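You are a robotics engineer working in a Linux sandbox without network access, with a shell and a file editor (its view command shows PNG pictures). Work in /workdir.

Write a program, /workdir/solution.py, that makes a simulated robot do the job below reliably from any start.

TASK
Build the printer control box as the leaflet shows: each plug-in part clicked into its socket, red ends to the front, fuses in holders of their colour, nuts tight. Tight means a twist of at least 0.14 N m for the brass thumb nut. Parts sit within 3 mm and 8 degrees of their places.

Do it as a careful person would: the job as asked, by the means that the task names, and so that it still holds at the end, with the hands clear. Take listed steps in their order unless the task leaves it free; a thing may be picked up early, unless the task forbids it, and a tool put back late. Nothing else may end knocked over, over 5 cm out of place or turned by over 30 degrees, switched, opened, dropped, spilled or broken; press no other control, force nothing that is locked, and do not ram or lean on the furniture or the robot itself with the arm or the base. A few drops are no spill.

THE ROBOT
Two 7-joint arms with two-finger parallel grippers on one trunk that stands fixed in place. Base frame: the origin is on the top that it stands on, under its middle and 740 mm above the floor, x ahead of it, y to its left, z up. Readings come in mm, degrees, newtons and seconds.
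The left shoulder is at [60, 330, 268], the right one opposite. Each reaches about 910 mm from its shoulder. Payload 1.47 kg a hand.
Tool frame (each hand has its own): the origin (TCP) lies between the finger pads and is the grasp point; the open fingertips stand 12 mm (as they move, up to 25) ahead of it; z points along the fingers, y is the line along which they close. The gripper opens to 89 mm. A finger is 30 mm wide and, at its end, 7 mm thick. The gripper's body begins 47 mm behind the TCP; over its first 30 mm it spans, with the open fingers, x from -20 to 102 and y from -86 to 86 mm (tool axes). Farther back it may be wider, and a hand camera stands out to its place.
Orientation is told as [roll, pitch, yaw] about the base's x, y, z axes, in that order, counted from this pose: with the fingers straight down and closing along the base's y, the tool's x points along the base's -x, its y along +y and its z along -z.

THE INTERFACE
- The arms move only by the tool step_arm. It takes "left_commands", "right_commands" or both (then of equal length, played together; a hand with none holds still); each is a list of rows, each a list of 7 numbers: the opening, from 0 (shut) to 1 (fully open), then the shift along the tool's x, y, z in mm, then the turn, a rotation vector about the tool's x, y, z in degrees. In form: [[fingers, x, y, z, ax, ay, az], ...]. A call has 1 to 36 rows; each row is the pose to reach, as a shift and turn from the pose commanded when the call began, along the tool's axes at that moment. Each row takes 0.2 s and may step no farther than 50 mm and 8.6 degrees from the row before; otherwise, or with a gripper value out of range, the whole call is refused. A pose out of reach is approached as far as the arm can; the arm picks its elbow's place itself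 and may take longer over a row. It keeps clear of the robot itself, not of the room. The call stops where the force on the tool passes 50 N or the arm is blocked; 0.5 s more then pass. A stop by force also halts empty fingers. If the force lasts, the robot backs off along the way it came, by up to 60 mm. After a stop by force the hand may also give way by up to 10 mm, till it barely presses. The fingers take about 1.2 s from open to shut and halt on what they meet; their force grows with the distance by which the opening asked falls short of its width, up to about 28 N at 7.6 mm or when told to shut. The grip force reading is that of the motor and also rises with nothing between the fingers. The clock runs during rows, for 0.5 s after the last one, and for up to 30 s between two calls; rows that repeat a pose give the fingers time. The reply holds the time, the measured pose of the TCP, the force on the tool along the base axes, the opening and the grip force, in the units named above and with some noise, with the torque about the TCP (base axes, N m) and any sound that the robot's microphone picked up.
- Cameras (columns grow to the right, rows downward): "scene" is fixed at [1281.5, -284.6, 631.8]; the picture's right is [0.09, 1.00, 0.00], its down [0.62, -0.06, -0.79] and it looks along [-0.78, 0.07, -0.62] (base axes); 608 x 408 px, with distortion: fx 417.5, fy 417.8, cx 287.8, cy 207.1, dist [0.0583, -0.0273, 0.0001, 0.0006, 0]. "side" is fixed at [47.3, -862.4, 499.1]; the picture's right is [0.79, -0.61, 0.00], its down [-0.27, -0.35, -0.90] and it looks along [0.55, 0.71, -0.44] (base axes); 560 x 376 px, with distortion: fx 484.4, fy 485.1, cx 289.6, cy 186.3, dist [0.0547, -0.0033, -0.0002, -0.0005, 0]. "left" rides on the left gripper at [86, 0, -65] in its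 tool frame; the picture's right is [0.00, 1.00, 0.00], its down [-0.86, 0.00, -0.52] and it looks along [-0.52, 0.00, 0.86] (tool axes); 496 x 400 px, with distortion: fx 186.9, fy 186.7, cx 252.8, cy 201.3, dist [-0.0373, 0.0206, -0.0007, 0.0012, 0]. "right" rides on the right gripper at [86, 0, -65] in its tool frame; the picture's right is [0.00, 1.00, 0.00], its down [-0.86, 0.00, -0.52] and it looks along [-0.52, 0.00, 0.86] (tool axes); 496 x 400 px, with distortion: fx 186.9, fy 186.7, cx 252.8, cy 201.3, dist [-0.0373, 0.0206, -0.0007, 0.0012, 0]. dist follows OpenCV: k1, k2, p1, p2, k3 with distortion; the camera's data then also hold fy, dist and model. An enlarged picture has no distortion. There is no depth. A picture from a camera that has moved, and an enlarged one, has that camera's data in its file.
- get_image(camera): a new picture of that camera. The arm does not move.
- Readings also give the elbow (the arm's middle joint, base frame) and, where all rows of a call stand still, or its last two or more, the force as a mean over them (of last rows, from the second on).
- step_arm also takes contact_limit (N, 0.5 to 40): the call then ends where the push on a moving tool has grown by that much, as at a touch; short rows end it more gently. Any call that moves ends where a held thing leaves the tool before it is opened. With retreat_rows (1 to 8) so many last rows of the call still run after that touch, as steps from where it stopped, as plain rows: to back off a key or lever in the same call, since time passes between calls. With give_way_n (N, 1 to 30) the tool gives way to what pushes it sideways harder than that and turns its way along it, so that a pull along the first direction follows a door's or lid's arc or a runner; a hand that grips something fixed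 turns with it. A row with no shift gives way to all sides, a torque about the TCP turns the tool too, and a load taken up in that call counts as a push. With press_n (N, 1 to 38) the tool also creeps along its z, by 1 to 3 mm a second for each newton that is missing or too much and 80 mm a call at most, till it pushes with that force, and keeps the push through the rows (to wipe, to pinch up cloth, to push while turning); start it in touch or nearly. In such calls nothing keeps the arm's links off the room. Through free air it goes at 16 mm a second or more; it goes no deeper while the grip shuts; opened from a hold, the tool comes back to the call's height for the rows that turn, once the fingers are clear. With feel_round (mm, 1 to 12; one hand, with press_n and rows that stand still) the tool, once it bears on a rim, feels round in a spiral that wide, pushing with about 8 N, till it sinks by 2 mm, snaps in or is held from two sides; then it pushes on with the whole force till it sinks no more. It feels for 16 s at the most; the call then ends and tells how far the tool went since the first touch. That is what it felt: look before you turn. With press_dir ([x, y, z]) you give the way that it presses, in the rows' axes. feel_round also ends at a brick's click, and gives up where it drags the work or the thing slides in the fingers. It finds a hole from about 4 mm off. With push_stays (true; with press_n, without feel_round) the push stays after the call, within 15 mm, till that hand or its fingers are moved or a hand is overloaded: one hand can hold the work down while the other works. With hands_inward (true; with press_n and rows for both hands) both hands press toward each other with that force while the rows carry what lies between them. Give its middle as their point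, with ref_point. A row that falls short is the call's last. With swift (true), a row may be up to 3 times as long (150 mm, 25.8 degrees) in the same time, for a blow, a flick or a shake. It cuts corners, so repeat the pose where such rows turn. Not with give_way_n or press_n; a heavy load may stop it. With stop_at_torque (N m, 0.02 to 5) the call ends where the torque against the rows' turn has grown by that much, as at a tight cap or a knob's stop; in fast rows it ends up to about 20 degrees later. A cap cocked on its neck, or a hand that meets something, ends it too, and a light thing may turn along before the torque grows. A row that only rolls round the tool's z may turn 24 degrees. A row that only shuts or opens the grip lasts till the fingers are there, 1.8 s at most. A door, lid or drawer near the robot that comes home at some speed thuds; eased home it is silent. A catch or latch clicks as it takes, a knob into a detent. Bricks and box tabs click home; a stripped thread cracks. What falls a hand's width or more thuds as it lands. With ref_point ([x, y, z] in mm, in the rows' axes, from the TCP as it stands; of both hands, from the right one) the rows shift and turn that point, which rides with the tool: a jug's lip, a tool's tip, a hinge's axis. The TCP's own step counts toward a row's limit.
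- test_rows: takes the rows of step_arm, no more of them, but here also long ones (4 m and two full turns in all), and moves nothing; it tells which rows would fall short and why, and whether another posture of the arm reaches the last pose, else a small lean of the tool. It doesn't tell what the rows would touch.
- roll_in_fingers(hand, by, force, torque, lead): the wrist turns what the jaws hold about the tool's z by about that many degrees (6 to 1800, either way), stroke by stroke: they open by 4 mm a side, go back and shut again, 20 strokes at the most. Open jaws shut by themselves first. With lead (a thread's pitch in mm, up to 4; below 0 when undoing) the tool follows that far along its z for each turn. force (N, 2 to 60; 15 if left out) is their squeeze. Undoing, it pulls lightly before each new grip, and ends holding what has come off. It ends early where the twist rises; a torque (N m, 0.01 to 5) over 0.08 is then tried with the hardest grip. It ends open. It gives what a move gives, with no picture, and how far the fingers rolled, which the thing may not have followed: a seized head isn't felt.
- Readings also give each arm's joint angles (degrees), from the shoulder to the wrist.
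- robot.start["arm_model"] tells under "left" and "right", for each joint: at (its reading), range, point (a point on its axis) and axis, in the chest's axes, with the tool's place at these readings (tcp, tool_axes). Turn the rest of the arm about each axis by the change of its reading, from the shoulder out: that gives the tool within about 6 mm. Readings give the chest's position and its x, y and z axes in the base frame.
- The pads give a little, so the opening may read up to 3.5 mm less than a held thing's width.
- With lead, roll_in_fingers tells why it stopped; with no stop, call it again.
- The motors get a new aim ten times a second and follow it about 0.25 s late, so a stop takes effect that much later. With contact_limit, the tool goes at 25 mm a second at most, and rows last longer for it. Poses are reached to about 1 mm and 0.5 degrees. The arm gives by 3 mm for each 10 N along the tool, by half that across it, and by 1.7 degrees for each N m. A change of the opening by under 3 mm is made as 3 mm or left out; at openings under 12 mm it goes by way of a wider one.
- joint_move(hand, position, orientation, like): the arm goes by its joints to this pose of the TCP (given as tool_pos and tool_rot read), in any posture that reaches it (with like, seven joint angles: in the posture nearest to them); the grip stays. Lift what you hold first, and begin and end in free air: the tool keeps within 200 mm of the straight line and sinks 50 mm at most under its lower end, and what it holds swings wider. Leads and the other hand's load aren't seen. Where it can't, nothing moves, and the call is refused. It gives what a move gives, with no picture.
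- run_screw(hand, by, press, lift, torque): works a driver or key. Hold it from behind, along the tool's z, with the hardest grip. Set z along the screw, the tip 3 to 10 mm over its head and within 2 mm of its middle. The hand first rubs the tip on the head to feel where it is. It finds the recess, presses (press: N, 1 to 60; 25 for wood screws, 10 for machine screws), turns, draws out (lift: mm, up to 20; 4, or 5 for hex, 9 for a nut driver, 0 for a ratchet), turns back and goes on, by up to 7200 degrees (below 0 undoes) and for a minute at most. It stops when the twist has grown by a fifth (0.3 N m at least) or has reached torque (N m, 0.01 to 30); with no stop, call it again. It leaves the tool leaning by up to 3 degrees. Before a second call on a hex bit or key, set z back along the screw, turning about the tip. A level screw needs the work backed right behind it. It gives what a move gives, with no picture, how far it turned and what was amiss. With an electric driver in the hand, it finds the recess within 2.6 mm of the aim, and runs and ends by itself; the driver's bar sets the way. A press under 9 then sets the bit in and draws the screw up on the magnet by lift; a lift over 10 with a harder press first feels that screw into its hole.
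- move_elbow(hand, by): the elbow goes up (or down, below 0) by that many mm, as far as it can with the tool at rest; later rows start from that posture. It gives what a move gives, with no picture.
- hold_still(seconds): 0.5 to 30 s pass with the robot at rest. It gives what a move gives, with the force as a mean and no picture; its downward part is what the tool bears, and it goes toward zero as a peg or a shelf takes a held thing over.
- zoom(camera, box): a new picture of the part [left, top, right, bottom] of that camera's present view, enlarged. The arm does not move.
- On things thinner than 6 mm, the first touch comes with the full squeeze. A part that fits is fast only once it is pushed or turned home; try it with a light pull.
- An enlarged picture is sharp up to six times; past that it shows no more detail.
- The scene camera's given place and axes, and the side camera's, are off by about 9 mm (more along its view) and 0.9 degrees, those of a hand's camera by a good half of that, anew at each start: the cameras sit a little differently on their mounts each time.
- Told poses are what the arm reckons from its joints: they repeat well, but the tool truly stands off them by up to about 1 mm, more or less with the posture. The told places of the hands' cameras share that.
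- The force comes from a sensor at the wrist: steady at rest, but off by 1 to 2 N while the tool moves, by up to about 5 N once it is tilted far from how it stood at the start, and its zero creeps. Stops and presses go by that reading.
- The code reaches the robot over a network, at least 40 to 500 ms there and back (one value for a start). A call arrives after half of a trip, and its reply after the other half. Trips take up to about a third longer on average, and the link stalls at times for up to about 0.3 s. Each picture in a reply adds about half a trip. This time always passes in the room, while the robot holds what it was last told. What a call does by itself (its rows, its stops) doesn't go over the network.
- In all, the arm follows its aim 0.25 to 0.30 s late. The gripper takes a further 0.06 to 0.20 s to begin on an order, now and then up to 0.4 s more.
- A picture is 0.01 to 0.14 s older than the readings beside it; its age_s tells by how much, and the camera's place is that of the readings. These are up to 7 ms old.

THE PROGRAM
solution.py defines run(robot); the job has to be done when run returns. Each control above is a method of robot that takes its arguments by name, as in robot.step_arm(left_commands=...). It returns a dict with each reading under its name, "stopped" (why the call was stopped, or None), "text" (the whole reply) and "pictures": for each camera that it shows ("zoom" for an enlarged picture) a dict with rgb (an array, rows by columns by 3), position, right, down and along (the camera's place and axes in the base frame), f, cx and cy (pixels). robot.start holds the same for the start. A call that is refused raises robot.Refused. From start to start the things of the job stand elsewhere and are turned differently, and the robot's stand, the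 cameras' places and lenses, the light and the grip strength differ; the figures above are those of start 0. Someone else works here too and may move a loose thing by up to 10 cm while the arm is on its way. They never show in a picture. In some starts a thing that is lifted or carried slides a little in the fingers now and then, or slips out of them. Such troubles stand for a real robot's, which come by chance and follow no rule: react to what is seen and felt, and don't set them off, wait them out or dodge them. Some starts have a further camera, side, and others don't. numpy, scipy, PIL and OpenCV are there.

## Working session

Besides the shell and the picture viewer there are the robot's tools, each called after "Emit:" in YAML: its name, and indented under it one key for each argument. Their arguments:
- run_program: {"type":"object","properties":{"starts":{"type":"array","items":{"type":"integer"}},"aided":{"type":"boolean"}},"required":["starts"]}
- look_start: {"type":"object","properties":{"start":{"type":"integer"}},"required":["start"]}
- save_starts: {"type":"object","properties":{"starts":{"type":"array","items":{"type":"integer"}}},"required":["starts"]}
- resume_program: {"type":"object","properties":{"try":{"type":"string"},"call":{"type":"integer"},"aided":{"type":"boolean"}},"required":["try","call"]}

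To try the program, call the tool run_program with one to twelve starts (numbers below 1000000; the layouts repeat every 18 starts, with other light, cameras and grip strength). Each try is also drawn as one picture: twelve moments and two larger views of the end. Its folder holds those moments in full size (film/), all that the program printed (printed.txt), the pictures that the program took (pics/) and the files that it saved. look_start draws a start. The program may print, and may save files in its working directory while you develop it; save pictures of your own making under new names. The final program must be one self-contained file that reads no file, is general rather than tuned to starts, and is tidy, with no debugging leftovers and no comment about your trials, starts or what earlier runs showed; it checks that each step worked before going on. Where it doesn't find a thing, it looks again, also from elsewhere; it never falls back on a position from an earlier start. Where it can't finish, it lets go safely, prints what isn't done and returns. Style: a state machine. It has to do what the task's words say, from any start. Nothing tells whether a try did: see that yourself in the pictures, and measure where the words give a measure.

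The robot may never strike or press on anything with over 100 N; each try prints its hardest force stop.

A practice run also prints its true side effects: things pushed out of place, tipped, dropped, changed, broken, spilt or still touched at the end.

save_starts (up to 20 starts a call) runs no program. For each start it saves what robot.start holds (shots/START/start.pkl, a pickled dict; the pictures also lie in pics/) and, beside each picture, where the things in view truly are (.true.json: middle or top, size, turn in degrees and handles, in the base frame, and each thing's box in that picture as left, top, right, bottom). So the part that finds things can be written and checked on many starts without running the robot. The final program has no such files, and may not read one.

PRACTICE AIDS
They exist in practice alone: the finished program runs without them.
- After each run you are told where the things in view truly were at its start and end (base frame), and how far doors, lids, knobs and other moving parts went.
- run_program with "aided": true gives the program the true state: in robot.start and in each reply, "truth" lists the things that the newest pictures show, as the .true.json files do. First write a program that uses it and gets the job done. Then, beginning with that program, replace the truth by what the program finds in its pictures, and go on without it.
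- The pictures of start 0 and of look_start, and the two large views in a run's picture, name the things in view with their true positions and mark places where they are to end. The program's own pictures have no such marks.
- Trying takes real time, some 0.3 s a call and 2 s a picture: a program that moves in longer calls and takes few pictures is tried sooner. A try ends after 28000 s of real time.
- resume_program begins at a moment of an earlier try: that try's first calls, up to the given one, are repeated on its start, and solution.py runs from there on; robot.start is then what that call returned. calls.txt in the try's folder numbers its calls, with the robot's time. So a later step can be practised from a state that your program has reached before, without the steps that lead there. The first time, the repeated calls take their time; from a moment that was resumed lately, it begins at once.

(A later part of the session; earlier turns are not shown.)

```bash
cd /workdir && cat src/k_find.py src/l_bench.py src/m_eyes.py
```

```text
# ----------------------------------------------------------------------------
# Finding the box, and the hand camera's true place on its mount
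# ----------------------------------------------------------------------------
def guess_kit(views):
    """The rough pose of the orange box, from pictures that show the whole table."""
    points = grid(np.arange(0, 1200, 5.0), np.arange(-700, 700, 5.0), 20.0)
    seen = np.array([view.shows(view.project(points)) for view in views])
    flats = [hue_saturation(sample(view.rgb, view.project(points))) for view in views]
    orange, blue, green = (np.sum(seen * [tint(flat, *colour) for flat in flats], 0) / np.maximum(seen.sum(0), 2)
                           for colour in ((18, 22, 0.45), (208, 25, 0.17), (135, 28, 0.35)))

    def share(image, T, xs, ys):
        patch = apply(T, grid(np.arange(*xs, 8.0), np.arange(*ys, 8.0)))
        return sample(image, (patch[..., :2] - points[0, 0, :2]) / 5).mean()

    vote = cv2.GaussianBlur(orange, (0, 0), 8) * cv2.GaussianBlur(blue, (0, 0), 30)
    peak = np.unravel_index(np.argmax(vote), vote.shape)
    weights = orange**2 * (np.linalg.norm(points - points[peak], axis=2) < 140)
    if vote[peak] < 0.02:
        raise Setback("the box is not in view")
    centre = np.tensordot(weights, points, 2) / weights.sum()
    return max((pose(centre - 12 * EZ, turn(EZ, yaw)) for yaw in range(0, 360, 2)),
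               key=lambda T: share(orange, T, (-88, 89), (-52, 53)) + 2 * share(blue, T, (-380, 381), (-120, 170))
               + 0.5 * share(green, T, (-270, -140), (60, 150)))


def outline_reach(view, near, ways):
    """How far the orange patch nearest to a point reaches in each direction of the picture."""
    mask = cv2.morphologyEx((tint(hue_saturation(view.rgb), 18, 22, 0.3) > 0.5).astype(np.uint8), cv2.MORPH_OPEN, np.ones((3, 3)))
    count, labels, stats, middles = cv2.connectedComponentsWithStats(mask)
    if count < 2:
        raise Setback("the box is not in view")
    worth = stats[1:, cv2.CC_STAT_AREA] / (80 + np.linalg.norm(middles[1:] - view.project(near), axis=1))
    pixels = cv2.convexHull(cv2.findNonZero((labels == 1 + np.argmax(worth)).astype(np.uint8)))[:, 0]
    return (pixels @ ways.T).max(0) + 0.5


def calibrate(views, kit):
    """The box's pose and the camera's correction: first by the box's outline, then by all its edges."""
    walls = Shape(box_walls(), 3.0)
    corners = block("", 180, 110, (3, 46)).corners
    ways = np.array([turn(EZ, angle)[:2, 0] for angle in range(0, 360, 10)])
    reaches = [outline_reach(view, kit[:3, 3], ways) for view in views]

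    def unpack(x):
        return kit @ pose(x[:3], turn(EZ, x[3])), pose(x[4:7], turn(x[7:], 1))

    def misfit(x):
        T, correction = unpack(x)
        for view in views:
            view.camera = view.told @ correction
        gaps = [(view.project(apply(T, corners)) @ ways.T).max(0) - reach for view, reach in zip(views, reaches)]
        return np.concatenate(gaps + [x[4:7] / 4, x[7:] / 0.4])

    x = np.zeros(10)
    for loss, scale in (("soft_l1", 5.0), ("cauchy", 1.5)):
        x = least_squares(misfit, x, loss=loss, f_scale=scale).x
    kit, correction = unpack(x)
    for reach in (3, 2.5, 2, 2, 1.5, 1.3, 1.3, 1.3):
        for view in views:
            view.camera = view.told @ correction
        matches = [match_edges(walls, kit, view, visible_edges(walls, kit, view), reach) for view in views]
        rows = np.vstack([np.hstack([pose_rows(m, kit), -pose_rows(m, view.camera)]) for m, view in zip(matches, views)])
        step = robust_step(rows, np.concatenate([m.gaps for m in matches]), np.concatenate([m.strengths for m in matches]), reach,
                           block_diag(LEVEL, FREE))
        kit, correction = kit @ nudge(step[:6]), correction @ nudge(step[6:])
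    return kit, correction, edge_score(matches)


# ----------------------------------------------------------------------------
# The bench: what stands where
# ----------------------------------------------------------------------------
LEAFLET_WIDTH, LEAFLET_HEIGHT, LEAFLET_LEAN = 420.0, 305.0, 28.0
SEARCH_AREA = np.array([(-510.0, -192.0), (510.0, 300.0)])  # from the box's middle
FOUND = 0.42  # the score from which a part counts as seen


def robot_boxes(shoulders):
    solids = [block("", 104, 104, (-30, 60)), block("", (-30, 85), 56, (-30, 120)), block("", 40, 40, (0, 700))]
    for x, y, _ in shoulders:
        solids.append(block("", (x - 80, x + 82), (y - 62, y + 62), (-30, 0)))
    slab = Boxes.around([block("", 100, 26, (0, 330)), block("", 126, 33, (0, 14))])
    return Boxes.join([Boxes.around(solids)] + [slab.at(pose((x, y, 0), turn(EZ, yaw))) for x, y, _ in shoulders for yaw in range(0, 180, 30)])


@dataclass(frozen=True)
class Joint:
    """How a part goes into its seat; the heights are those of the part over the seat."""

    fit: str  # loose, snug (pushed home), snap (pushed until it clicks) or thread
    mouth: float  # where it meets the rim
    inside: float  # below this it has found the opening
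    most_lean: float = 10.0  # of the tool

    @property
    def forces(self):
        """The pushes that it may take to go home; the grip can pass on the first two."""
        return {"snap": (16, 23, 31, 41), "snug": (16, 23, 31)}.get(self.fit, ())


PLUG = Joint("snap", 6.0, 3.6)
BLADES = Joint("snap", 6.5, 4.2)
HOLDER = Joint("loose", 5.5, 3.0, 60)


@dataclass(eq=False)
class Place:
    """Where a part belongs: a pose on its host."""

    step: int  # of the leaflet
    name: str
    kind: Kind
    host: object  # the box, or the place of the part that carries this one
    offset: tuple
    joint: Joint
    part: Thing = None

    @property
    def carrier(self):
        return self.host.part if isinstance(self.host, Place) else self.host

    @property
    def pose(self):
        return self.carrier.pose @ pose(self.offset)

    def seat_for(self, thing):
        """Of the poses that a part may have here, the one nearest to its own."""
        return min((thing.kind.turned(self.pose, axes) for axes in thing.kind.symmetries), key=partial(angle_between, thing.pose))

    def has(self, thing, height):
        """Whether a part stands straight in this place, at most so far above its seat."""
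        seat = self.seat_for(thing)
        offset = thing.middle - apply(seat, thing.kind.shape.middle)
        rises = thing.corners[:, 2] - apply(seat, thing.kind.shape.hull)[:, 2]
        return np.hypot(*offset[:2]) < 2.5 and angle_between(seat, thing.pose) < 9 and -3 < offset[2] < height and np.ptp(rises) < 3


def leaflet_places(box):
    """All places, in the leaflet's order."""
    def each(step, name, host, spots, z, joint):
        return [Place(step, name + f" {k + 1}" * (len(spots) > 1), KINDS[name], host, (*spot, z), joint) for k, spot in enumerate(spots)]

    def plugs(step, *names, joint=PLUG):
        return [place for name in names for place in each(step, name, board, SOCKETS[name], PCB_TOP, joint)]

    board, = each(2, "mainboard", box, [(0, 0)], 10, Joint("loose", 6, 2, 25))
    lid, = each(8, "lid", box, [(0, 0)], 16, Joint("loose", 30, 2.5, 60))
    return [board, *plugs(3, "driver"), *plugs(4, "relay", "wifi"), *plugs(5, "terminal"), *plugs(6, "yellow fuse", "red fuse", joint=BLADES),
            *each(7, "grommet", box, NOTCHES, 24, Joint("snug", 22, 12)), lid, *each(9, "nut", box, STUDS, 48.6, Joint("thread", 12, 8, 1)),
            *each(10, "fan", lid, [(0, 0)], 33, Joint("snap", 10, 6)), *each(11, "guard", lid, [(0, 0)], 46.5, Joint("snap", 6.5, 4))]


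class Bench:
    """The fixed things, and the parts that have been found."""

    def __init__(self, kit, shoulders):
        self.kit, self.to_kit = kit, inverse(kit)
        self.ground = None
        self.things = []
        self.box = Thing(BOX, kit)
        self.places = leaflet_places(self.box)
        self.mistaken = []  # finds that a close look did not bear out
        self.mishaps = []  # poses of the tool at which taking a part, or setting one down, has gone wrong
        self.floor = Boxes.around([block("", *BOARD.T, (-100, 0)), block("", 2400, 2400, (-300, -BOARD_THICKNESS))]).at(kit)
        self.fixtures = Boxes.join([Boxes.around(box_walls() + box_bosses() + fuse_holders() + [MAINBOARD_STAND]).at(kit), robot_boxes(shoulders)])
        self.beyond = Boxes.around([block("", 1600, (SEARCH_AREA[1, 1], 900), (-50, 70))]).at(kit)
        self.leaflet = self.leaflet_boxes(0, BOARD[1, 1], 0, 740)
        self.unexplored = Boxes.around([block("", *SEARCH_AREA.T, (0, 55))]).at(kit)

    def leaflet_boxes(self, x, y, yaw, width=LEAFLET_WIDTH):
        foot = self.kit @ pose((x, y, -BOARD_THICKNESS), turn(EZ, yaw) @ turn(EX, -LEAFLET_LEAN))
        return Boxes.around([block("", width + 16, (-1, 200), (0, LEAFLET_HEIGHT))]).at(foot)

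    def standing(self, without=()):
        """All that rises above the table and the kit board."""
        return Boxes.join([self.fixtures, self.leaflet] + [thing.boxes for thing in self.things if thing not in without])

    def obstacles(self, without=()):
        return Boxes.join([self.floor, self.beyond, self.standing(without)] + ([] if self.things else [self.unexplored]))

    def of_kind(self, kind):
        return [thing for thing in self.things if thing.kind is kind]

    def loose(self):
        return [thing for thing in self.things if all(place.part is not thing for place in self.places)]

    def free_holders(self):
        holders = [Place(0, "spare holder", None, Thing(HOLDERS, self.kit), (*at, 0), HOLDER) for at in FUSE_HOLDERS]
        return [place for place in holders if all(np.linalg.norm(thing.middle - apply(place.pose, 10 * EZ)) > 9 for thing in self.things)]

    def screen(self, views, without=()):
        for view in views:
            view.screens = Boxes.join([view.hand, self.standing(without), self.floor.grown(-3).only([0])])

    def floors(self, kind, point, leeway):
        """The levels on which a part near a point may rest."""
        top, inset, reach = self.kit[2, 3], self.ground.inset(point), leeway + kind.shape.radius
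        if np.all(np.abs(apply(self.to_kit, point)[:2]) < (95, 60)):
            return list(top + np.arange(4, 62, 4.0))
        if kind.name == "mainboard":
            return list(top + MAINBOARD_RISE - np.arange(0, 9 if inset > 0 else 21, 4.0))
        return [top] if inset > reach else [top - BOARD_THICKNESS] if inset < -reach else list(top - np.arange(0, 13, 4.0))

    def find_leaflet(self, views):
        """Its foot is where the dark table ends behind the kit board, along a line of its width."""
        points = grid(np.arange(-520, 520, 2.0), np.arange(150, 420, 2.0), -BOARD_THICKNESS)
        flat, near = apply(self.kit, points), points[..., 1] < BOARD[1, 1] + 45
        total, count = np.zeros(points.shape[:2]), np.zeros(points.shape[:2])
        for view in views:
            view.screens = Boxes.join([view.hand] + [thing.boxes.grown(3) for thing in self.of_kind(KINDS["lid"])])
            seen = view.shows(view.project(flat), 3) & (self.ground.inset(view.on_level(view.project(flat), self.kit[2, 3])) < -2)
            if seen.sum() > 500:
                seen[seen] = view.sees(flat[seen])
            if np.sum(seen & near) > 500:
                tone = sample(view.smooth, view.project(flat))[..., 0] + 1
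                total += seen * (2 * ramp(tone / np.percentile(tone[seen & near], 40), 1.15, 1.5) - 1)
                count += seen
        paper = (total / np.maximum(count, 1)).astype(np.float32)
        along = np.linspace(-0.49, 0.49, 30) * LEAFLET_WIDTH
        ends = np.array([-0.5, 0.5]) * LEAFLET_WIDTH
        probes = [(lattice(along, (3, 6)), 1), (lattice(along, (-3, -10, -20)), -1),
                  (lattice(ends * 0.985, range(4, 40, 6)), 0.2), (lattice(ends * 1.03, range(-10, 10, 6)), -0.2)]
        lines = lattice(np.arange(-200, 201, 8.0), np.arange(BOARD[1, 1], 350, 2.0), np.arange(-25, 25.1, 1.0))
        lines = lines[lines[:, 1] - LEAFLET_WIDTH / 2 * np.abs(np.sin(np.radians(lines[:, 2]))) > BOARD[1, 1]]
        middles, ways = lines[:, :1] + 1j * lines[:, 1:2] - complex(*points[0, 0, :2]), np.exp(1j * np.radians(lines[:, 2:]))
        scores = 0
        for offsets, weight in probes:
            cells = (middles + ways * (offsets @ (1, 1j))) / 2
            scores = scores + weight * ndimage.map_coordinates(paper, [cells.imag, cells.real], order=0).mean(1)
        if scores.max() > 0.8:
            self.leaflet = self.leaflet_boxes(*lines[np.argmax(scores)])

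    def chart(self, views, marks):
        """A grid over the search area, and how much of each mark the views show at its points."""
        points = apply(self.kit, grid(*(np.arange(*span, 3.0) for span in SEARCH_AREA.T)))
        points[..., 2] = self.ground.level(points) + 9
        self.screen(views)
        total, count = np.zeros((2, len(marks), *points.shape[:2]))
        for view in views:
            seen = view.shows(view.project(points), 3)
            seen[seen] = view.sees(points[seen])
            bare = seen.copy()
            if "black" in marks:
                behind = view.on_level(view.project(points[seen]), points[seen][:, 2:] - 11)
                bare[seen] = view.sees(behind) & (apply(self.to_kit, behind)[:, 1] > SEARCH_AREA[0, 1])
            for window in ndimage.find_objects(seen.astype(int)):
                shares = np.maximum(self.ground.evidence(view, points[window], marks), 0)
                if "black" in marks:
                    shares[marks.index("black")] = np.maximum(shares[marks.index("black")], self.ground.roughness(view, points[window]))
                weights = np.array([bare if mark == "black" else seen for mark in marks])
                total[(..., *window)] += shares * weights[(..., *window)]
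                count += weights
        total *= ramp(self.ground.inset(points), -170, -20)
        return points, dict(zip(marks, total / np.maximum(count, min(2, len(views)))))

    def best_views(self, views, point, radius, count=4):
        """The sharpest views of a point, each from another side."""
        rim = point + radius * np.array([EX, -EX, EY, -EY, 0 * EZ])
        worth = np.array([view.sees(rim).mean() ** 3 * view.f / np.linalg.norm(view.eye - point) for view in views])
        chosen = []
        while len(chosen) < count and worth.max() > 0.1:
            chosen.append(views[np.argmax(worth)])
            worth *= [ramp(np.linalg.norm(view.eye - chosen[-1].eye), 10, 100) for view in views]
        return chosen

    def candidates(self, views, points, chart, kinds):
        """Poses for these kinds, tried where their mark shows most."""
        radius = max(kind.shape.radius for kind in kinds)
        chart = cv2.GaussianBlur(chart, (0, 0), radius / 8) - cv2.GaussianBlur(chart, (0, 0), radius / 3)
        lacking = sum(kind.count - len(self.of_kind(kind)) for kind in kinds)
        found = []
        for _ in range(lacking + 7):
            peak = np.unravel_index(np.argmax(chart), chart.shape)
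            if chart[peak] < 0.02 or sum(thing.score > FOUND + 0.2 for thing in found) >= lacking:
                break
            centre, leeway = points[peak] + (0, 0, radius / 6 * (radius > 50)), 4 + radius / 3
            chart[np.linalg.norm(points - points[peak], axis=2) < 1.1 * radius] = 0
            chosen = self.best_views(views, centre, 0.7 * radius)
            if chosen:
                rivals = [Thing(kind, *search_pose(kind, chosen, self.ground, centre, leeway, self.floors(kind, centre, leeway), 3, ()))
                          for kind in kinds]
                best = max(rivals, key=lambda thing: thing.score)
                twins = [thing for thing in found if np.linalg.norm(thing.middle - best.middle) < 0.7 * radius]
                if all(twin.score < best.score for twin in twins):
                    found = [thing for thing in found if thing not in twins] + [best]
        return found

    def discover(self, views):
        """Adds the parts that the views show and that are still unaccounted for, the large ones first."""
        for smallest, largest in ((50, 200), (0, 50)):
            kinds = [k for k in KINDS.values() if len(self.of_kind(k)) < k.count and smallest < k.shape.radius < largest]
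            if kinds:
                points, charts = self.chart(views, sorted({kind.mark for kind in kinds}))
            for (mark, _), group in itertools.groupby(kinds, key=lambda kind: (kind.mark, kind.shape.radius > 22)):
                found = self.candidates(views, points, charts[mark], list(group))
                for thing in sorted(found, key=lambda thing: -thing.score):
                    doubted = any(old.kind is thing.kind and np.linalg.norm(old.middle - thing.middle) < 6 for old in self.mistaken)
                    crowded = any(thing.boxes.clearance(other.boxes, enough=1.0)[0] < -3 for other in self.things)
                    if thing.score > FOUND + (0.15 if doubted or crowded else -0.12) and len(self.of_kind(thing.kind)) < thing.kind.count:
                        self.things.append(thing)
                        near = np.linalg.norm(points - thing.middle, axis=2) < thing.kind.shape.radius + 20
                        near[near] = thing.boxes.distances(points[near]).min(1) < 4 + thing.kind.shape.radius / 10
                        for chart in charts.values():
                            chart[near] = 0
                self.screen(views)
            if smallest and kinds:
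                self.find_leaflet(views)


# ----------------------------------------------------------------------------
# Looking with the hand's camera
# ----------------------------------------------------------------------------
# (lean of the line of sight, tilt of the tool, cost)
STANCES = ((35, 0, 0), (42, 18, 8), (52, 38, 20), (62, 52, 35), (22, -12, 25), (68, 62, 60))
# (bearing from the arm's own, lean, tilt, distance)
CALIBRATION_VIEWS = ((-130, 25, 0, 230), (-70, 45, 30, 230), (-10, 15, -5, 200), (20, 50, 40, 260), (70, 40, 15, 220), (130, 25, 0, 230))


def angle_apart(a, b):
    return np.abs((np.asarray(a) - b + 180) % 360 - 180)


class Eyes:
    """Takes the hand's camera to where it sees what is asked for."""

    def __init__(self, arm, bench):
        self.arm, self.bench = arm, bench

    def go_to_any(self, goals, costs, suits=lambda goal: True):
        """Goes to the cheapest goal that the arm can take and opens the fingers out of the view; the goal's index."""
        obstacles, bulk = self.bench.obstacles(), hand_boxes(FULL_OPENING, self.arm.width)
        joints, strains = self.arm.kinematics.take_up(goals, 12.0)
        order = np.argsort(np.array(costs) + 5 * strains + 0.15 * np.abs(joints - self.arm.joints).max(1))
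        fit = (k for k in order if strains[k] < np.inf and bulk.at(goals[k]).clearance(obstacles)[0] > 12
               and link_boxes(self.arm.kinematics.chain(joints[k])[0][0]).clearance(obstacles, enough=1.0)[0] > -15 and suits(goals[k]))
        for k in itertools.islice(fit, 5):
            try:
                self.arm.travel(goals[k], obstacles, joints[k])
                self.arm.set_opening(FULL_OPENING)
                return k
            except Setback:
                continue
        raise Setback("there is no place to look from")

    def stand_to_see(self, target, away, bearing_cost, stances=STANCES, without=()):
        choices = list(itertools.product(range(0, 360, 15), stances))
        goals = []
        for bearing, (lean, tilt, _) in choices:
            axes = turn(EZ, bearing) @ turn(EY, -tilt) @ DOWN
            goals.append(pose(target + away * turn(EZ, bearing) @ turn(EY, -lean) @ EZ - axes @ CAMERA_MOUNT[:3, 3], axes))
        screens, rim = self.bench.standing(without), target + lattice((-8, 8), (-8, 8), (0,))
        hidden = [screens.hides(rim, (goal @ CAMERA_MOUNT)[:3, 3]).mean() if without else 0 for goal in goals]
        costs = [bearing_cost(bearing) + stance[2] + 150 * share for (bearing, stance), share in zip(choices, hidden)]
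        return choices[self.go_to_any(goals, costs)][0]

    def box_views(self, spin):
        kit, views = self.bench.kit, []
        outward = heading(kit[:3, 3] - self.arm.kinematics.shoulder) + spin
        for bearing, lean, tilt, away in CALIBRATION_VIEWS:
            self.stand_to_see(apply(kit, (0, 0, 20)), away, partial(angle_apart, outward + bearing), ((lean, tilt, 0), (25, 0, 30)))
            views.append(self.arm.look(apply(kit, block("", 180, 110, (0, 55)).corners), 25))
            views[-1].screens = views[-1].hand.grown(4)
        return views

    def close_views(self, thing, bearings, count=2):
        """Pictures of a part from sides other than the given bearings, which are added to."""
        radius, views = thing.kind.shape.radius, []

        def sameness(bearing):
            return sum(weight * max(80 - angle_apart(bearing, used), 0) for used, weight in zip(bearings[::-1], (1.5, 0.6, 0.6)))

        for _ in range(count):
            bearings.append(self.stand_to_see(thing.middle, 145 + 0.6 * radius, sameness, without=[thing]))
            views.append(self.arm.look(thing.corners, 22))
        return views

    def survey_views(self, area, height, spin):
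        """Pictures of an area, tile by tile, from stations along the kit board, facing its back and then its front."""
        kit, views, size = self.bench.kit, [], area[1] - area[0]
        counts = np.ceil(size / (0.85 * height + 35))
        tiles = lattice(*(low + (np.arange(count) + 0.5) * side / count for low, side, count in zip(area[0], size, counts)), (0,))
        count = np.ceil(size[0] / (1.4 * height))
        stations = area[:, 0].mean() + 0.88 * size[0] * ((np.arange(count) + 0.5) / count - 0.5)
        shares = np.linspace(1, 0.4, 9)
        for x, facing in [(x, 1) for x in stations] + [(x, -1) for x in stations[::-1]]:
            spot = np.array([x, 0.4 * area[:, 1].mean() - 35 * facing, 0])
            goals = [kit @ pose(share * spot + height * EZ, turn(EZ, 90 * facing + spin) @ DOWN) for share in shares]
            try:
                self.go_to_any(goals, -1000 * shares, lambda goal: np.linalg.norm(self.arm.outward(goal)) > 235)
            except Setback:
                continue
            views.append(self.arm.look(apply(kit, tiles), 200))
            for tile in tiles:
                if np.linalg.norm((apply(kit, tile) - views[-1].eye)[:2]) < height + 110:
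                    views.append(self.arm.look(apply(kit, block("", *(size / counts + 6), (-12, 0)).corners + tile), 0))
        if not views:
            raise Setback("there is no place to look from")
        return views
```

```bash
cd /workdir && cat src/e_vision.py src/f_colour.py src/h_search.py
```

```text
# ----------------------------------------------------------------------------
# Pictures, and fitting a shape's edges to them
# ----------------------------------------------------------------------------
def told_pose(picture):
    axes = np.array([picture["right"], picture["down"], picture["along"]]).T
    return pose(picture["position"], Rotation.from_matrix(axes).as_matrix())


class View:
    """An undistorted picture with its camera's pose."""

    def __init__(self, picture, correction=None, tool=None, opening=0.0):
        self.rgb = np.ascontiguousarray(picture["rgb"], dtype=np.uint8)
        if np.any(picture.get("dist", 0)):
            lens, plain = (np.array([[picture["f"], 0, picture["cx"]], [0, picture[name], picture["cy"]], [0, 0, 1]]) for name in ("fy", "f"))
            self.rgb = cv2.undistort(self.rgb, lens, np.array(picture["dist"], float), None, plain)
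        self.told, self.tool = told_pose(picture), tool
        self.camera = self.told if correction is None else self.told @ correction
        self.f, self.centre = float(picture["f"]), np.array([picture["cx"], picture["cy"]], float)
        self.size = np.array(self.rgb.shape[1::-1])
        self.hand = None if tool is None else hand_boxes(opening).at(tool)
        self.screens = self.hand  # boxes that may stand in front of what is looked at

    @property
    def eye(self):
        return self.camera[:3, 3]

    @cached_property
    def smooth(self):
        return cv2.GaussianBlur(self.rgb.astype(np.float32), (0, 0), 0.8)

    @cached_property
    def tones(self):
        """The picture, smoothed, with the contrast of dark parts raised."""
        return cv2.GaussianBlur(48.4 * (self.rgb.astype(np.float32) / 16 + 0.3) ** 0.6, (0, 0), 0.7)

    def project(self, points):
        local = (np.asarray(points) - self.eye) @ self.camera[:3, :3]
        return self.centre + self.f * local[..., :2] / np.maximum(local[..., 2:], 1.0)

    def rays(self, pixels):
        flat = (np.asarray(pixels, float) - self.centre) / self.f
        return flat @ self.camera[:3, :2].T + self.camera[:3, 2]

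    def on_level(self, pixels, z):
        rays = self.rays(pixels)
        return self.eye + rays * ((z - self.eye[2]) / rays[..., 2:])

    def shows(self, pixels, border=0):
        return np.all((pixels >= border) & (pixels <= self.size - 1 - border), axis=-1)

    def sees(self, points, border=3):
        seen = self.shows(self.project(points), border)
        return seen if self.screens is None else seen & ~self.screens.hides(points, self.eye)


def sample(image, pixels):
    pixels = pixels.astype(np.float32)
    return cv2.remap(image, pixels[..., 0], pixels[..., 1], cv2.INTER_LINEAR, borderMode=cv2.BORDER_REPLICATE)


def visible_edges(shape, T, view):
    chosen = shape.seen_edges(apply(inverse(T), view.eye))
    return chosen[view.sees(apply(T, shape.edge_points[chosen]))]


@dataclass
class Match:
    """For each edge point: how far off the picture's edge lies, and how that changes with the point."""

    points: np.ndarray
    gaps: np.ndarray
    across: np.ndarray
    slopes: np.ndarray
    strengths: np.ndarray


def match_edges(shape, T, view, chosen, reach, slip=0.0):
    points = apply(T, shape.edge_points[chosen])
    if not len(points):
        return Match(points, np.zeros(0), np.zeros((0, 2)), np.zeros((0, 3)), np.zeros(0))
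    pixels = view.project(points)
    along = view.project(points + 0.1 * shape.edge_ways[chosen] @ T[:3, :3].T) - pixels
    along /= np.linalg.norm(along, axis=1, keepdims=True) + 1e-9
    across = along[:, ::-1] * (1, -1)
    steps = np.arange(-int(2 * reach + 3), int(2 * reach + 3) + 1)
    line = (pixels + slip)[:, None] + steps[None, :, None] * across[:, None]
    before, on, after = (sample(view.tones, line + k * along[:, None]) for k in (-1.5, 0, 1.5))
    profile = (before + on + after) / 3
    rise = np.linalg.norm(profile[:, 2:] - profile[:, :-2], axis=2) / 2
    sideways = np.linalg.norm(after - before, axis=2)[:, 2:-2] / 3
    left, mid, right = rise[:, :-2], rise[:, 1:-1], rise[:, 2:]
    clean = np.maximum(mid - 1.5 * sideways - 0.5, 0) * ((mid >= left) & (mid > right))
    worth = clean / (clean + shape.contrast)
    best = np.argmax(np.sqrt(clean) * worth * np.exp(-0.5 * (steps[2:-2] / reach) ** 2), axis=1)
    pick = np.arange(len(points)), best
    gaps = steps[2:-2][best] + np.clip(0.5 * (right[pick] - left[pick]) / (2 * mid[pick] - left[pick] - right[pick] + 1e-6), -0.5, 0.5)
    local = (points - view.eye) @ view.camera[:3, :3]
    slopes = np.c_[across, -np.sum(across * local[:, :2], 1) / local[:, 2]] * (view.f / local[:, 2:])
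    return Match(points, gaps, across, slopes @ view.camera[:3, :3].T, worth[pick])


def pose_rows(match, T):
    """How each gap closes with a nudge of T in its own frame."""
    return np.hstack([match.slopes @ T[:3, :3], np.cross(match.points - T[:3, 3], match.slopes) @ T[:3, :3]])


def robust_step(rows, gaps, strengths, reach, stiffness, pull=0.0):
    """Least squares that sets outliers aside; stiffness and pull are a prior on the step."""
    step = np.zeros(rows.shape[1])
    for width in (2.5 * reach, 1.5 * reach, max(reach, 1.2)):
        weights = strengths * np.maximum(1 - ((gaps - rows @ step) / width) ** 2, 0) ** 2
        step = np.linalg.solve((rows.T * weights) @ rows + stiffness, (rows.T * weights) @ gaps + np.sum(stiffness * pull, 1))
    return step


def edge_score(matches):
    """The share of the edges that the pictures bear out."""
    gaps, strengths = (np.concatenate([getattr(m, name) for m in matches]) for name in ("gaps", "strengths"))
    return float(np.sum(strengths * np.exp(-0.5 * gaps**2)) / (len(gaps) + 5))


REACHES = (5, 3, 2, 1.3, 1.3)  # pixels, round by round
FREE = np.diag([0.3, 0.3, 0.3, 30.0, 30.0, 30.0])
LEVEL = np.diag([0.3, 0.3, 0.3, 1e12, 1e12, 30.0])


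def doubts(T, frame, shifts, turns):
    """The stiffness of a prior on T, from how far it may be off along and about a frame's axes."""
    axes = T[:3, :3].T @ frame[:3, :3]
    return block_diag(*(axes @ np.diag(80 / np.square(spread)) @ axes.T for spread in (shifts, np.radians(turns))))


def best_fit(fits):
    return max(fits, key=lambda fit: fit[1])


def fit_edges(shape, T, views, reaches=REACHES, stiffness=FREE, anchor=None):
    """The pose near T at which the shape's edges lie on those of the pictures, and its score.

    Each picture may slip by a few pixels, as the arm knows the camera's place only so well.
    """
    seen_at, slips = None, np.zeros((len(views), 2))
    stiffness = block_diag(stiffness, np.eye(slips.size) * (6.0 if len(views) > 1 else 1e6))
    for reach in reaches:
        if seen_at is None or angle_between(seen_at, T) > 1.5 or distance(seen_at, T) > 1.0:
            seen_at, chosen = T, [visible_edges(shape, T, view) for view in views]
        matches = [match_edges(shape, T, view, c, reach, slip) for view, c, slip in zip(views, chosen, slips)]
        rows = np.hstack([np.vstack([pose_rows(m, T) for m in matches]), block_diag(*[m.across for m in matches])])
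        back = np.eye(4) if anchor is None else inverse(T) @ anchor
        pull = np.r_[back[:3, 3], np.radians(turn_vector(back[:3, :3])), -slips.ravel()]
        step = robust_step(rows, np.concatenate([m.gaps for m in matches]), np.concatenate([m.strengths for m in matches]),
                           reach, stiffness, pull)
        T, slips = T @ nudge(step), slips + step[6:].reshape(-1, 2)
    return T, edge_score(matches)


# ----------------------------------------------------------------------------
# Colours
# ----------------------------------------------------------------------------
HUES = {"blue": (220, 22, 0.52), "green": (135, 30, 0.3), "red": (0, 14, 0.5), "yellow": (48, 12, 0.45), "brass": (42, 16, 0.35),
        "purple": (282, 28, 0.28), "orange": (20, 12, 0.45)}


def ramp(value, low, high):
    return np.clip((value - low) / (high - low), 0, 1)


def hue_saturation(rgb):
    return cv2.cvtColor((np.asarray(rgb, np.float32) + 6) / 261, cv2.COLOR_RGB2HSV)


def tint(hsv, hue, spread, saturation):
    """How surely each pixel has about this hue and at least this saturation."""
    off = np.abs((hsv[..., 0] - hue + 180) % 360 - 180)
    return ramp(off, spread + 5, spread - 5) * ramp(hsv[..., 1], saturation - 0.08, saturation + 0.08)


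def chroma(rgb):
    return np.log((rgb[..., ::2] + 6) / (rgb[..., 1:2] + 6))


class Ground:
    """The kit board on the table: where it lies, and the colours that the hand's camera gives both."""

    def __init__(self, kit, views):
        self.kit, self.to_kit = kit, inverse(kit)
        boards, tables = [], []
        for view in views:
            pixels = grid(np.arange(4, view.size[0], 9), np.arange(4, view.size[1], 9))[..., :2].reshape(-1, 2)
            points = view.on_level(pixels, kit[2, 3])
            rgb, inset = view.rgb[pixels[:, 1].astype(int), pixels[:, 0].astype(int)] + 1.0, self.inset(points)
            seen = view.sees(points) & (view.rays(pixels)[:, 2] < -0.3)
            board, table = rgb[seen & (inset > 5)], rgb[seen & (inset < -15) & (inset > -70)]
            if min(len(board), len(table)) > 150:
                tables.append(np.median(table, 0))
                blueness = (board / tables[-1])[:, 2] / (board / tables[-1])[:, 0]
                boards += list(board[(blueness > 1.2) & (blueness < 2)] / tables[-1])
        if not boards:
            raise Setback("the kit board is not in view")
        self.grey = np.median([table / table[1] for table in tables], 0).astype(np.float32)
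        self.board = np.median(boards, 0).astype(np.float32)

    def inset(self, points):
        """How far inside the kit board's rim each point lies."""
        local = apply(self.to_kit, points)[..., :2]
        return np.minimum(local - BOARD[0], BOARD[1] - local).min(-1)

    def level(self, points):
        return self.kit[2, 3] - BOARD_THICKNESS * (self.inset(points) < 0)

    def read(self, view, pixels):
        """For some pixels: their colours, and how much they have the hue of the board and of the table."""
        rgb = sample(view.smooth, pixels) / self.grey
        hsv = hue_saturation(rgb)
        over_board = self.inset(view.on_level(pixels, self.kit[2, 3])) > 0
        blue = chroma(90 * self.board)
        board = ramp(np.linalg.norm(chroma(rgb) - blue, axis=-1) / np.linalg.norm(blue), 0.9, 0.55) * over_board
        return rgb[..., 1] + 1, hsv, board, ramp(hsv[..., 1], 0.32, 0.16) * ~over_board

    def table_tone(self, view, pixels=None):
        """How bright the table is, or would be, among the pixels or in the whole view."""
        whole = pixels is None
        pixels = grid(np.arange(4, view.size[0], 9), np.arange(4, view.size[1], 9))[..., :2] if whole else pixels
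        bright, _, board, table = self.read(view, pixels)
        plain = (np.maximum(board, table) > 0.8) & view.shows(pixels) & (self.inset(view.on_level(pixels, self.kit[2, 3])) > (-40 if whole else -200))
        if plain.mean() < 0.03:
            return 80.0 if whole else self.table_tone(view)
        return np.percentile((bright / np.where(board > 0.8, self.board[1], 1))[plain], 60)

    def roughness(self, view, points):
        """For a grid of points, how surely the view shows an edge on the otherwise plain table."""
        pixels = view.project(points)
        scale = view.f / np.linalg.norm(points.mean((0, 1)) - view.eye)
        tone = cv2.GaussianBlur(view.tones.mean(2), (0, 0), 0.5 * scale)
        slope = cv2.GaussianBlur(np.hypot(*np.gradient(tone)) * scale, (0, 0), scale)
        return ramp(sample(slope, pixels), 1.0, 2.5) * (self.inset(view.on_level(pixels, self.kit[2, 3])) < -7)

    def evidence(self, view, points, stuffs):
        """For a grid of points and each stuff: from 1, the view shows that stuff there, to -1, it does not."""
        pixels = view.project(points)
        bright, hsv, board, table = self.read(view, pixels)
        bright = bright / self.table_tone(view, pixels[::3, ::3])
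        board, table = board * ramp(bright, 0.55, 0.95), table * ramp(bright, -0.2, 0.6) * ramp(bright, 1.45, 1.2)
        dull = ramp(hsv[..., 1] * np.minimum(hsv[..., 2] * 3, 1), 0.5, 0.3)
        likes = {"black": dull * ramp(bright, 2.0, 1.3) * (1 - board), "metal": 0.55 + 0.25 * dull, "hole": 0.5,
                 "white": dull * (0.6 + 0.4 * ramp(bright, 0.8, 1.5)),
                 "grey": ramp(hsv[..., 1], 0.32, 0.16) * (1 - board) * (0.5 + 0.5 * ramp(bright, 0.7, 1.3))}
        likes = [likes[stuff] if stuff in likes else tint(hsv, *HUES[stuff]) for stuff in stuffs]
        return np.array([like * (2 - np.maximum(1.25 * board, table)) - 1 for like in likes], np.float32)


# ----------------------------------------------------------------------------
# Finding how a part lies: a search over its poses by colours and edges
# ----------------------------------------------------------------------------
SLANTS = 8  # edge directions that are told apart
FLIPS = [turn(axis, 180) for axis in (EX, EY, EZ)]  # turns that leave a part looking much the same


def sphere(count):
    z, angle = 1 - (2 * np.arange(count) + 1) / count, np.arange(count) * 2.39996
    return np.c_[np.sqrt(1 - z**2) * np.cos(angle), np.sqrt(1 - z**2) * np.sin(angle), z]


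class Aspects:
    """A few face points and edge points of a shape, for each side that it can be seen from."""

    def __init__(self, shape, count):
        self.sides = sphere(220)
        faces, edges, weights = [], [], []
        for side in self.sides:
            chosen, areas = shape.seen_faces(shape.middle + 300 * side)
            faces.append(chosen[evenly(areas, count)])
            chosen = shape.seen_edges(shape.middle + 300 * side)
            lengths = np.linalg.norm(np.cross(shape.edge_ways[chosen], side), axis=1) * shape.spacing
            edges.append(chosen[evenly(lengths, count)])
            weights.append(areas.sum())
        self.face_points, self.face_stuffs = shape.face_points[faces] - shape.middle, shape.face_stuffs[faces]
        self.edge_points, self.edge_ways = shape.edge_points[edges] - shape.middle, shape.edge_ways[edges]
        self.area = np.mean(weights)
        self.weights = np.array(weights) / self.area


def edge_evidence(flat, scale, contrast):
    """For each edge direction, how surely a picture has such an edge at each pixel."""
    gx, gy = (cv2.Sobel(flat, cv2.CV_32F, *order, scale=scale / 8) for order in ((1, 0), (0, 1)))
    xx, yy, xy = (cv2.GaussianBlur(np.einsum("ijk,ijk->ij", a, b), (0, 0), 1.0) for a, b in ((gx, gx), (gy, gy), (gx, gy)))
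    power = np.hypot(xx - yy, 2 * xy) + 1e-6
    strength = np.maximum(np.sqrt(power) - 0.7 * cv2.blur(np.minimum(np.sqrt(power), 4), (11, 11)) - 0.3, 0)
    strength /= strength + 0.62 * contrast
    angles = 2 * np.pi * np.arange(SLANTS, dtype=np.float32) / SLANTS
    return [strength * ramp(((yy - xx) * np.cos(a) - 2 * xy * np.sin(a)) / power, 0.35, 0.85) for a in angles]


class Clues:
    """What one view says about a part near a point, laid out on the level of that point."""

    def __init__(self, view, ground, kind, centre, leeway):
        shape = kind.shape
        self.view, self.kind, self.centre = view, kind, centre
        self.cell = min(shape.radius / 20, 2.0)
        self.half = int((1.7 * shape.radius + leeway + 8) / self.cell)
        fine = (np.arange(4 * self.half + 2) - 2 * self.half - 0.5) * self.cell / 2
        coarse = np.arange(-self.half, self.half + 1) * self.cell
        points = grid(coarse, coarse) + centre
        rays = (points[::3, ::3] - view.eye).reshape(-1, 3)
        sight = centre - view.eye
        seen = view.sees(view.eye + rays * ((sight @ sight) / (rays @ sight))[:, None]).reshape(points[::3, ::3].shape[:2])
        seen = cv2.erode(cv2.resize(seen.astype(np.float32), points.shape[:2], interpolation=cv2.INTER_NEAREST), np.ones((3, 3)))
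        pitch = self.cell / 2 * view.f / (sight @ view.camera[:3, 2])
        tones = view.tones if pitch < 1.5 else cv2.GaussianBlur(view.tones, (0, 0), 0.4 * pitch)
        edges = edge_evidence(sample(tones, view.project(grid(fine, fine) + centre)), 1 / min(pitch, np.sqrt(pitch)), shape.contrast)
        edges = [cv2.resize(e, points.shape[:2], interpolation=cv2.INTER_AREA) for e in edges]
        self.colours = ground.evidence(view, points, shape.stuffs) * seen
        self.maps = []
        for blur in (1.8, 1.1, 0.6):
            spread = cv2.getStructuringElement(cv2.MORPH_ELLIPSE, (3, 3))
            layers = [*self.colours, *((cv2.dilate(e, spread, iterations=int(blur + 0.3)) - 0.3) * seen for e in edges)]
            self.maps.append(np.array([cv2.GaussianBlur(layer, (0, 0), blur) for layer in layers]).ravel())

    def lay(self, offsets):
        """Where points, given from the centre, come to lie in the maps."""
        eye = self.view.eye - self.centre
        return (eye[:2] + (offsets[..., :2] - eye[:2]) * (eye[2] / (eye[2] - offsets[..., 2:]))) / self.cell

    def index(self, layers, places):
        side = 2 * self.half + 1
        cells = np.clip(np.rint(places).astype(np.int32) + self.half, 0, side - 1)
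        return ((layers * side + cells[..., 1]) * side + cells[..., 0]).astype(np.int32)

    def rate(self, axes, offsets, shifts, stage):
        """A quick score for each pose (axes, and the middle's offset) with each further shift."""
        aspects = self.kind.aspects
        side = np.argmax((self.view.eye - self.centre) @ axes @ aspects.sides.T, axis=1)
        back = axes.transpose(0, 2, 1)
        faces = self.index(aspects.face_stuffs[side], self.lay(aspects.face_points[side] @ back + offsets[:, None]))
        points = aspects.edge_points[side] @ back + offsets[:, None]
        places = self.lay(points)
        ways = self.lay(points + aspects.edge_ways[side] @ back) - places
        slants = np.rint(np.arctan2(ways[..., 1], ways[..., 0]) * SLANTS / np.pi).astype(int) % SLANTS
        edges = self.index(len(self.colours) + slants, places)
        steps = (np.rint(self.lay(shifts)) @ (1, 2 * self.half + 1)).astype(np.int32)
        colour, edge = (self.maps[stage].take(at[:, :, None] + steps, mode="clip").mean(1) for at in (faces, edges))
        return colour * aspects.weights[side, None] + 1.5 * edge

    def colour_score(self, T):
        """How well the colours fit on the part, less how much its mark spills past its outline."""
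        shape = self.kind.shape
        chosen, areas = shape.seen_faces(apply(inverse(T), self.view.eye))
        at = self.index(shape.face_stuffs[chosen], self.lay(apply(T, shape.face_points[chosen]) - self.centre))
        outline = self.lay(apply(T, shape.hull) - self.centre)
        ways = np.array([turn(EZ, angle)[:2, 0] for angle in range(0, 360, 15)])
        middle = outline.mean(0)
        ring = middle + ways * (((outline - middle) @ ways.T).max(0)[:, None] + 3)
        spill = np.maximum(self.colours.ravel()[self.index(shape.stuffs.index(self.kind.mark), ring)], 0).mean()
        return self.colours.ravel()[at] @ areas / ((areas.sum() + self.kind.aspects.area) / 2) - spill


def lattice(*axes):
    return np.array(list(itertools.product(*axes)), float)


def distinct(kind, axes, offsets, scores, count, apart):
    """The best poses, leaving out those that resemble a better one."""
    scores, kept = scores.copy(), []
    while len(kept) < count and scores.max() > -np.inf:
        best = np.argmax(scores)
        kept.append(best)
        likeness = np.einsum("nij,sij->ns", axes, axes[best] @ kind.symmetries).max(1)
        scores[(likeness > 1 + 2 * np.cos(np.radians(apart))) & (np.linalg.norm(offsets - offsets[best], axis=1) < kind.shape.radius / 4)] = -np.inf
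    return kept


def search_pose(kind, views, ground, centre, leeway, floors, finalists=5, flips=FLIPS):
    """The pose that fits the views best, for a part that lies within the leeway of a point on one of the floors; and its score."""
    shape = kind.shape
    clues = [Clues(view, ground, kind, centre, leeway) for view in views]
    cell = clues[0].cell
    step = min(20.0, 800 / shape.radius)
    axes = np.array([turn(EZ, yaw) @ rest for rest in kind.rests for yaw in np.arange(0, 360, step)])
    axes = axes[distinct(kind, axes, np.zeros((len(axes), 3)), np.zeros(len(axes)), len(axes), step / 3)]
    heights = -((shape.hull - shape.middle) @ axes[:, 2].T).min(0)
    offsets = np.outer(heights + min(floors) - centre[2], EZ)
    span = np.arange(-round(leeway / cell / 4), round(leeway / cell / 4) + 1) * cell * 4
    shifts = lattice(span, span, np.array(floors) - min(floors))
    shifts = shifts[np.hypot(shifts[:, 0], shifts[:, 1]) < leeway + 3 * cell]
    around = lattice(*[(0, -1, 1)] * 3)
    for stage, (count, shift) in enumerate(((24, 2.0), (12, 1.0), (finalists, 0))):
        scores = sum(clue.rate(axes, offsets, shifts, stage) for clue in clues)
        offsets = offsets + shifts[scores.argmax(1)]
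        kept = distinct(kind, axes, offsets, scores.max(1), count, 1.2 * step)
        axes, offsets = axes[kept], offsets[kept]
        if shift:
            turns = Rotation.from_rotvec(around * step / (2 + 2 * stage), degrees=True).as_matrix()
            axes, offsets = (turns @ axes[:, None]).reshape(-1, 3, 3), np.repeat(offsets, len(turns), axis=0)
            shifts = around * shift * cell

    def refine(T):
        T, edges = fit_edges(shape, T, views, (9, 6) * (not kind.tumbles) + REACHES)
        in_sight = sum(view.sees(apply(T, shape.hull)).mean() for view in views) / min(len(views), 2)
        return T, (edges + 0.5 * np.mean([clue.colour_score(T) for clue in clues])) * min(in_sight / 0.7, 1)

    best = best_fit(refine(pose(centre + offset - R @ shape.middle, R)) for R, offset in zip(axes, offsets))
    return best_fit([best] + [refine(kind.turned(best[0], flip)) for flip in flips])
```

```bash
cd /workdir && cat dev/snapl.py dev/p1.py dev/trace.py; cat dev/sum.sh dev/show.sh dev/ed.py; ls runs | tail -30
```

```text
from pics import *
import core,io
def snap(run,call):
    class U(pickle.Unpickler):
        def persistent_load(s,p): return None if p[0]=='robot' else getattr(core,p[1]) if p[0]=='cls' else {**KINDS,'box':BOX,'fuse holders':HOLDERS}[p[1]]
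    j=U(open(f'/workdir/runs/{run}/snap/{call}.pkl','rb')).load()
    fresh=leaflet_places(j.bench.box)
    for a,b in zip(fresh,j.bench.places): a.part=b.part
    j.place=fresh[j.bench.places.index(j.place)]; j.bench.places=fresh
    j.bench.__dict__.setdefault('mishaps',[])
    return j
def desc(m,B): return m and f'w{m.width:.0f}:{lean_of(m.start@m.grasp):.0f}/{lean_of(m.target@m.grasp):.0f} c{m.cost:.0f} '+str(np.array(m.postures).round().astype(int).tolist()).replace(' ','')+f' {m.place.name if m.place else apply(B.to_kit,m.target[:3,3]).round()} t{tilt_of(m.target):.0f}'
from data import *
import glob
from multiprocessing import Pool
def bench_of(n):
    D=pickle.load(open(f'/workdir/dev/benches/{n}.pkl','rb'))
    B=Bench(D['K'],[Kinematics(D['start'],s).shoulder for s in ('left','right')]); B.leaflet=B.leaflet_boxes(*D['leaflet'])
    B.things=[Thing(KINDS[k],T) for k,T in D['things']]
    return B,Kinematics(D['start'],D['side'])
def job(n):
    B,kin=bench_of(n); s=f'L{n}:'; t0=time.process_time(); nm=0
    for pl in B.places:
        loose=[t for t in B.of_kind(pl.kind) if not any(p.part is t for p in B.places)]; th=loose[0]; d=[]; odd=False
        for step in range(5):
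            t1=time.process_time(); m=next_move(kin,B,th,pl); dt=time.process_time()-t1
            if m is None: d.append(f'NONE{dt:.0f}s K{apply(B.to_kit,th.middle).round()} r{np.linalg.norm((th.middle-kin.shoulder)[:2]):.0f} t{tilt_of(th.pose):.0f}'); odd=True; break
            d.append(f'w{m.width:.0f}:{lean_of(m.start@m.grasp):.0f}/{lean_of(m.target@m.grasp):.0f}c{m.cost:.0f}'+(str(np.array(m.postures).round().astype(int).tolist()).replace(' ','').replace('[','(').replace(']',')') if strain(np.array(m.postures)).max()>3 else '')+(f'({dt:.0f}s)' if dt>5 else '')); th.pose=m.target; nm+=1
            odd|=m.cost>17 or dt>12 or step>2 or ('fuse' in pl.name and step)
            if m.place is pl: break
        th.pose=pl.pose; pl.part=th
        if odd: s+=f' {pl.kind.name}['+' '.join(d)+']'
    return s+f' moves {nm} cpu {time.process_time()-t0:.0f}'
if __name__=='__main__':
    with Pool(2) as p:
        for s in p.imap(job,sys.argv[1:] or [n for n in range(18) if n!=5]): print(s)
import pickle, time, sys, traceback, re, os
_f=open('log.txt','w'); _pics=open('pics.pkl','wb'); _J=[]; _n=[0,0]
os.makedirs('snap',exist_ok=True)
def print(*a): _f.write(' '.join(map(str,a))+'\n'); _f.flush()
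def _r(v,n=1): return '('+' '.join(f'{x:.{n}f}' for x in v)+')'
def _K(T):
    b=_J[0].bench; return T if b is None else b.to_kit@T
def _P(T): T=_K(T); return _r(T[:3,3])+f' t{tilt_of(T):.0f} y{heading(T[:3,0]):.0f}'
def _D(A,B): d=inverse(A)@B; return _r(d[:3,3])+_r(turn_vector(d[:3,:3]))
_call=Arm.call
def call(self,control,**a):
    who=[f.name for f in traceback.extract_stack()[:-1] if f.name not in('run','w','play','line','shift','<module>','look')][-2:]
    try: r=_call(self,control,**a)
    except Setback as e: print('   REFUSED',e,self.joints,np.round(a.get('like',0))); raise
    _n[0]+=1
    if _n[0]>1700: raise RuntimeError("call cap")
    extra=[l for l in r['text'].split('\n') if not re.match(r'(left|right)[_ ]|time_s|chest|stops so far',l)]
    if control!='zoom':
        o={k:v for k,v in a.items() if k in('contact_limit','press_n','feel_round','torque','by','lead','give_way_n','stop_at_torque')}
        print(f'   #{_n[0]} {r["time_s"]:.0f}s','/'.join(who),control[:4],' '.join(f'{k[0]}{v:.3g}' for k,v in o.items()),_r(_K(self.tool)[:3,3]),'F'+_r(self.force),f'w{self.width}',re.sub(r'stopped in row (\d+) \(\w+ hand\): the force on the tool changed by[^|]*',r'TOUCH\1',' | '.join(extra))[:400])
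    return r
Arm.call=call
_look=Arm.look
def look(self,*a):
    v=_look(self,*a); who=[f.name for f in traceback.extract_stack()[:-1] if f.name!='w'][-1]; b=_J[0].bench
    pickle.dump(dict(self.readings['pictures']['zoom'],n=_n[1],tag=who,tool=self.tool,width=self.width,C=self.correction,truth=self.readings.get('truth'),K=b and b.kit,
        things=b and [(t.kind.name,t.pose,t is _J[0].thing) for t in b.things],ground=b and b.ground and (b.ground.grey,b.ground.board)),_pics); _pics.flush()
    print(f'   pic {_n[1]} {who}'); _n[1]+=1
    return v
Arm.look=look
def _truth(t):
    tr=[x for x in _J[0].arm.readings.get('truth') or [] if t.kind.name in x['name']]
    if not tr: return ''
    x=min(tr,key=lambda x:np.linalg.norm(x['centre']-t.middle)); return ' err'+_r(_J[0].bench.to_kit[:3,:3]@(t.middle-x['centre']))+f" tt{x.get('tilt',0):.0f}"
def _wrap(cls,name,before,after):
    f=getattr(cls,name)
    def w(self,*a,**k):
        b=before(self,*a) if before else None; r=f(self,*a,**k); s=after(self,b,r,*a)
        if s: print(' ',name,s)
        return r
    w.__name__=name; setattr(cls,name,w)
_wrap(Hands,'refind',lambda s,t,*a:t.pose,lambda s,b,r,t,*a:f'{r} {t.score:.2f} d{_D(b,t.pose)} {_P(t.pose)}{_truth(t)}')
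_wrap(Hands,'study_hold',lambda s,*a:s.grasp,lambda s,b,r,*a:f'{s.held.score:.2f} d(tool){_r(apply(inverse(s.grasp),s.held.kind.shape.middle)-apply(inverse(b),s.held.kind.shape.middle))}{_r(turn_vector((inverse(s.grasp)@b)[:3,:3]))} w{s.arm.width}{_truth(s.held)}')
_wrap(Hands,'refind_host',lambda s,p:p.carrier.pose,lambda s,b,r,p:f'{p.carrier.score:.2f} d{_D(b,p.carrier.pose)} {_P(p.carrier.pose)}{_truth(p.carrier)}')
_wrap(Hands,'insert',lambda *a:_n[0],lambda s,b,r,p:f'{r} calls {_n[0]-b} off{_r((s.arm.tool-p.seat_for(s.held)@s.grasp)[:3,3]@s.arm.tool[:3,:3]*(1,1,-1))}')
_wrap(Planner,'plan',None,lambda s,b,m,*a:m and f'w{m.width:.0f} open{m.opening:.0f} {lean_of(m.start@m.grasp):.0f}/{lean_of(m.target@m.grasp):.0f} c{m.cost:.1f} -> {m.place.name if m.place else _P(m.target)}')
_wrap(Job,'inspect',None,lambda s,b,r:s.thing and f'{s.thing.score:.2f} {_P(s.thing.pose)}{_truth(s.thing)}')
_wrap(Bench,'discover',lambda s,*a:list(s.things),lambda s,b,r,*a:' '.join(f'{t.kind.name[:3]}{_r(apply(s.to_kit,t.middle)[:2],0)}{t.score:.2f}' for t in s.things if t not in b) or 'nothing')
class _Pk(pickle.Pickler):
    def persistent_id(s,o):
        if isinstance(o,Kind): return ('kind',o.name)
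        if o is _J[0].robot: return ('robot',)
        if isinstance(o,type) and globals().get(o.__name__) is o and o.__module__==Job.__module__: return ('cls',o.__name__)
def _chosen(s,b,r):
    with open(f'snap/{_n[0]}.pkl','wb') as f:
        keep=s.arm.readings; s.arm.readings={k:v for k,v in keep.items() if k!='pictures'}; _Pk(f).dump(s); s.arm.readings=keep
    print(f'== {s.place and s.place.name} call {_n[0]} t {s.arm.readings["time_s"]:.0f} cpu {time.process_time():.0f}')
_wrap(Job,'choose',None,_chosen)
def run(robot):
    job=Job(robot)
    if 'SNAP' in globals():
        import io,base64,zlib
        class U(pickle.Unpickler):
            def persistent_load(s,p): return robot if p[0]=='robot' else globals()[p[1]] if p[0]=='cls' else {**KINDS,'box':BOX,'fuse holders':HOLDERS}[p[1]]
        old=U(io.BytesIO(zlib.decompress(base64.b64decode(SNAP)))).load(); _n[0]=SNAP_CALL
        job.__dict__.update(old.__dict__); job.arm.readings.update(robot.start); job.find_box=job.choose
        fresh=leaflet_places(job.bench.box)
        for a,b in zip(fresh,job.bench.places): a.part=b.part
        job.bench.places=fresh; job.hands=Hands(job.arm,job.bench)
    _J.append(job)
    try: experiment(job) if 'experiment' in globals() else job.run()
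    except Exception: print(traceback.format_exc())
    print('END',job.arm.readings['time_s'],'cpu',time.process_time())
#!/bin/bash
# sum.sh RUN : short digest: setbacks with call numbers
for d in /workdir/runs/$1*; do echo "## $(basename $d)"; awk '/^   #/{n=$1} /^[^ =]/{print n, $0} /REFUSED/{print n, substr($0,1,60)}' $d/log.txt | head -${3:-22} | cut -c1-${2:-110}; done
#!/bin/bash
# show.sh RUN_start from to
awk -v a=$2 -v b=$3 '/^   #/{n=substr($1,2)+0} n>=a&&n<=b' /workdir/runs/$1/log.txt | grep -Ev "${4:-zzzz}" | sed -E 's/^ +//; s/ (step|join) / /; s/ [0-9]+s / /; s/ +/ /g' | cut -c1-${5:-170}
def sub(p,*pairs):
    p='/workdir/'+p; s=open(p).read()
    for a,b in zip(pairs[::2],pairs[1::2]):
        assert s.count(a)==1,(p,s.count(a),a)
        s=s.replace(a,b)
    open(p,'w').write(s)
def cut(p,a,b,new):
    p='/workdir/'+p; s=open(p).read(); i=s.index(a); j=s.index(b,i) if b else len(s)
    open(p,'w').write(s[:i]+new+s[j:])
016_start0
016_start1
016_start13
016_start15
016_start4
016_start8
016_start9
017_start0
017_start1
017_start15
017_start8
017_start9
018_start0
019_start1
020_start1
021_start15
022_start0
022_start1
022_start2
022_start3
022_start4
022_start5
023_start0
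023_start2
024_start0
025_start181
025_start182
025_start183
025_start185
025_start187
```

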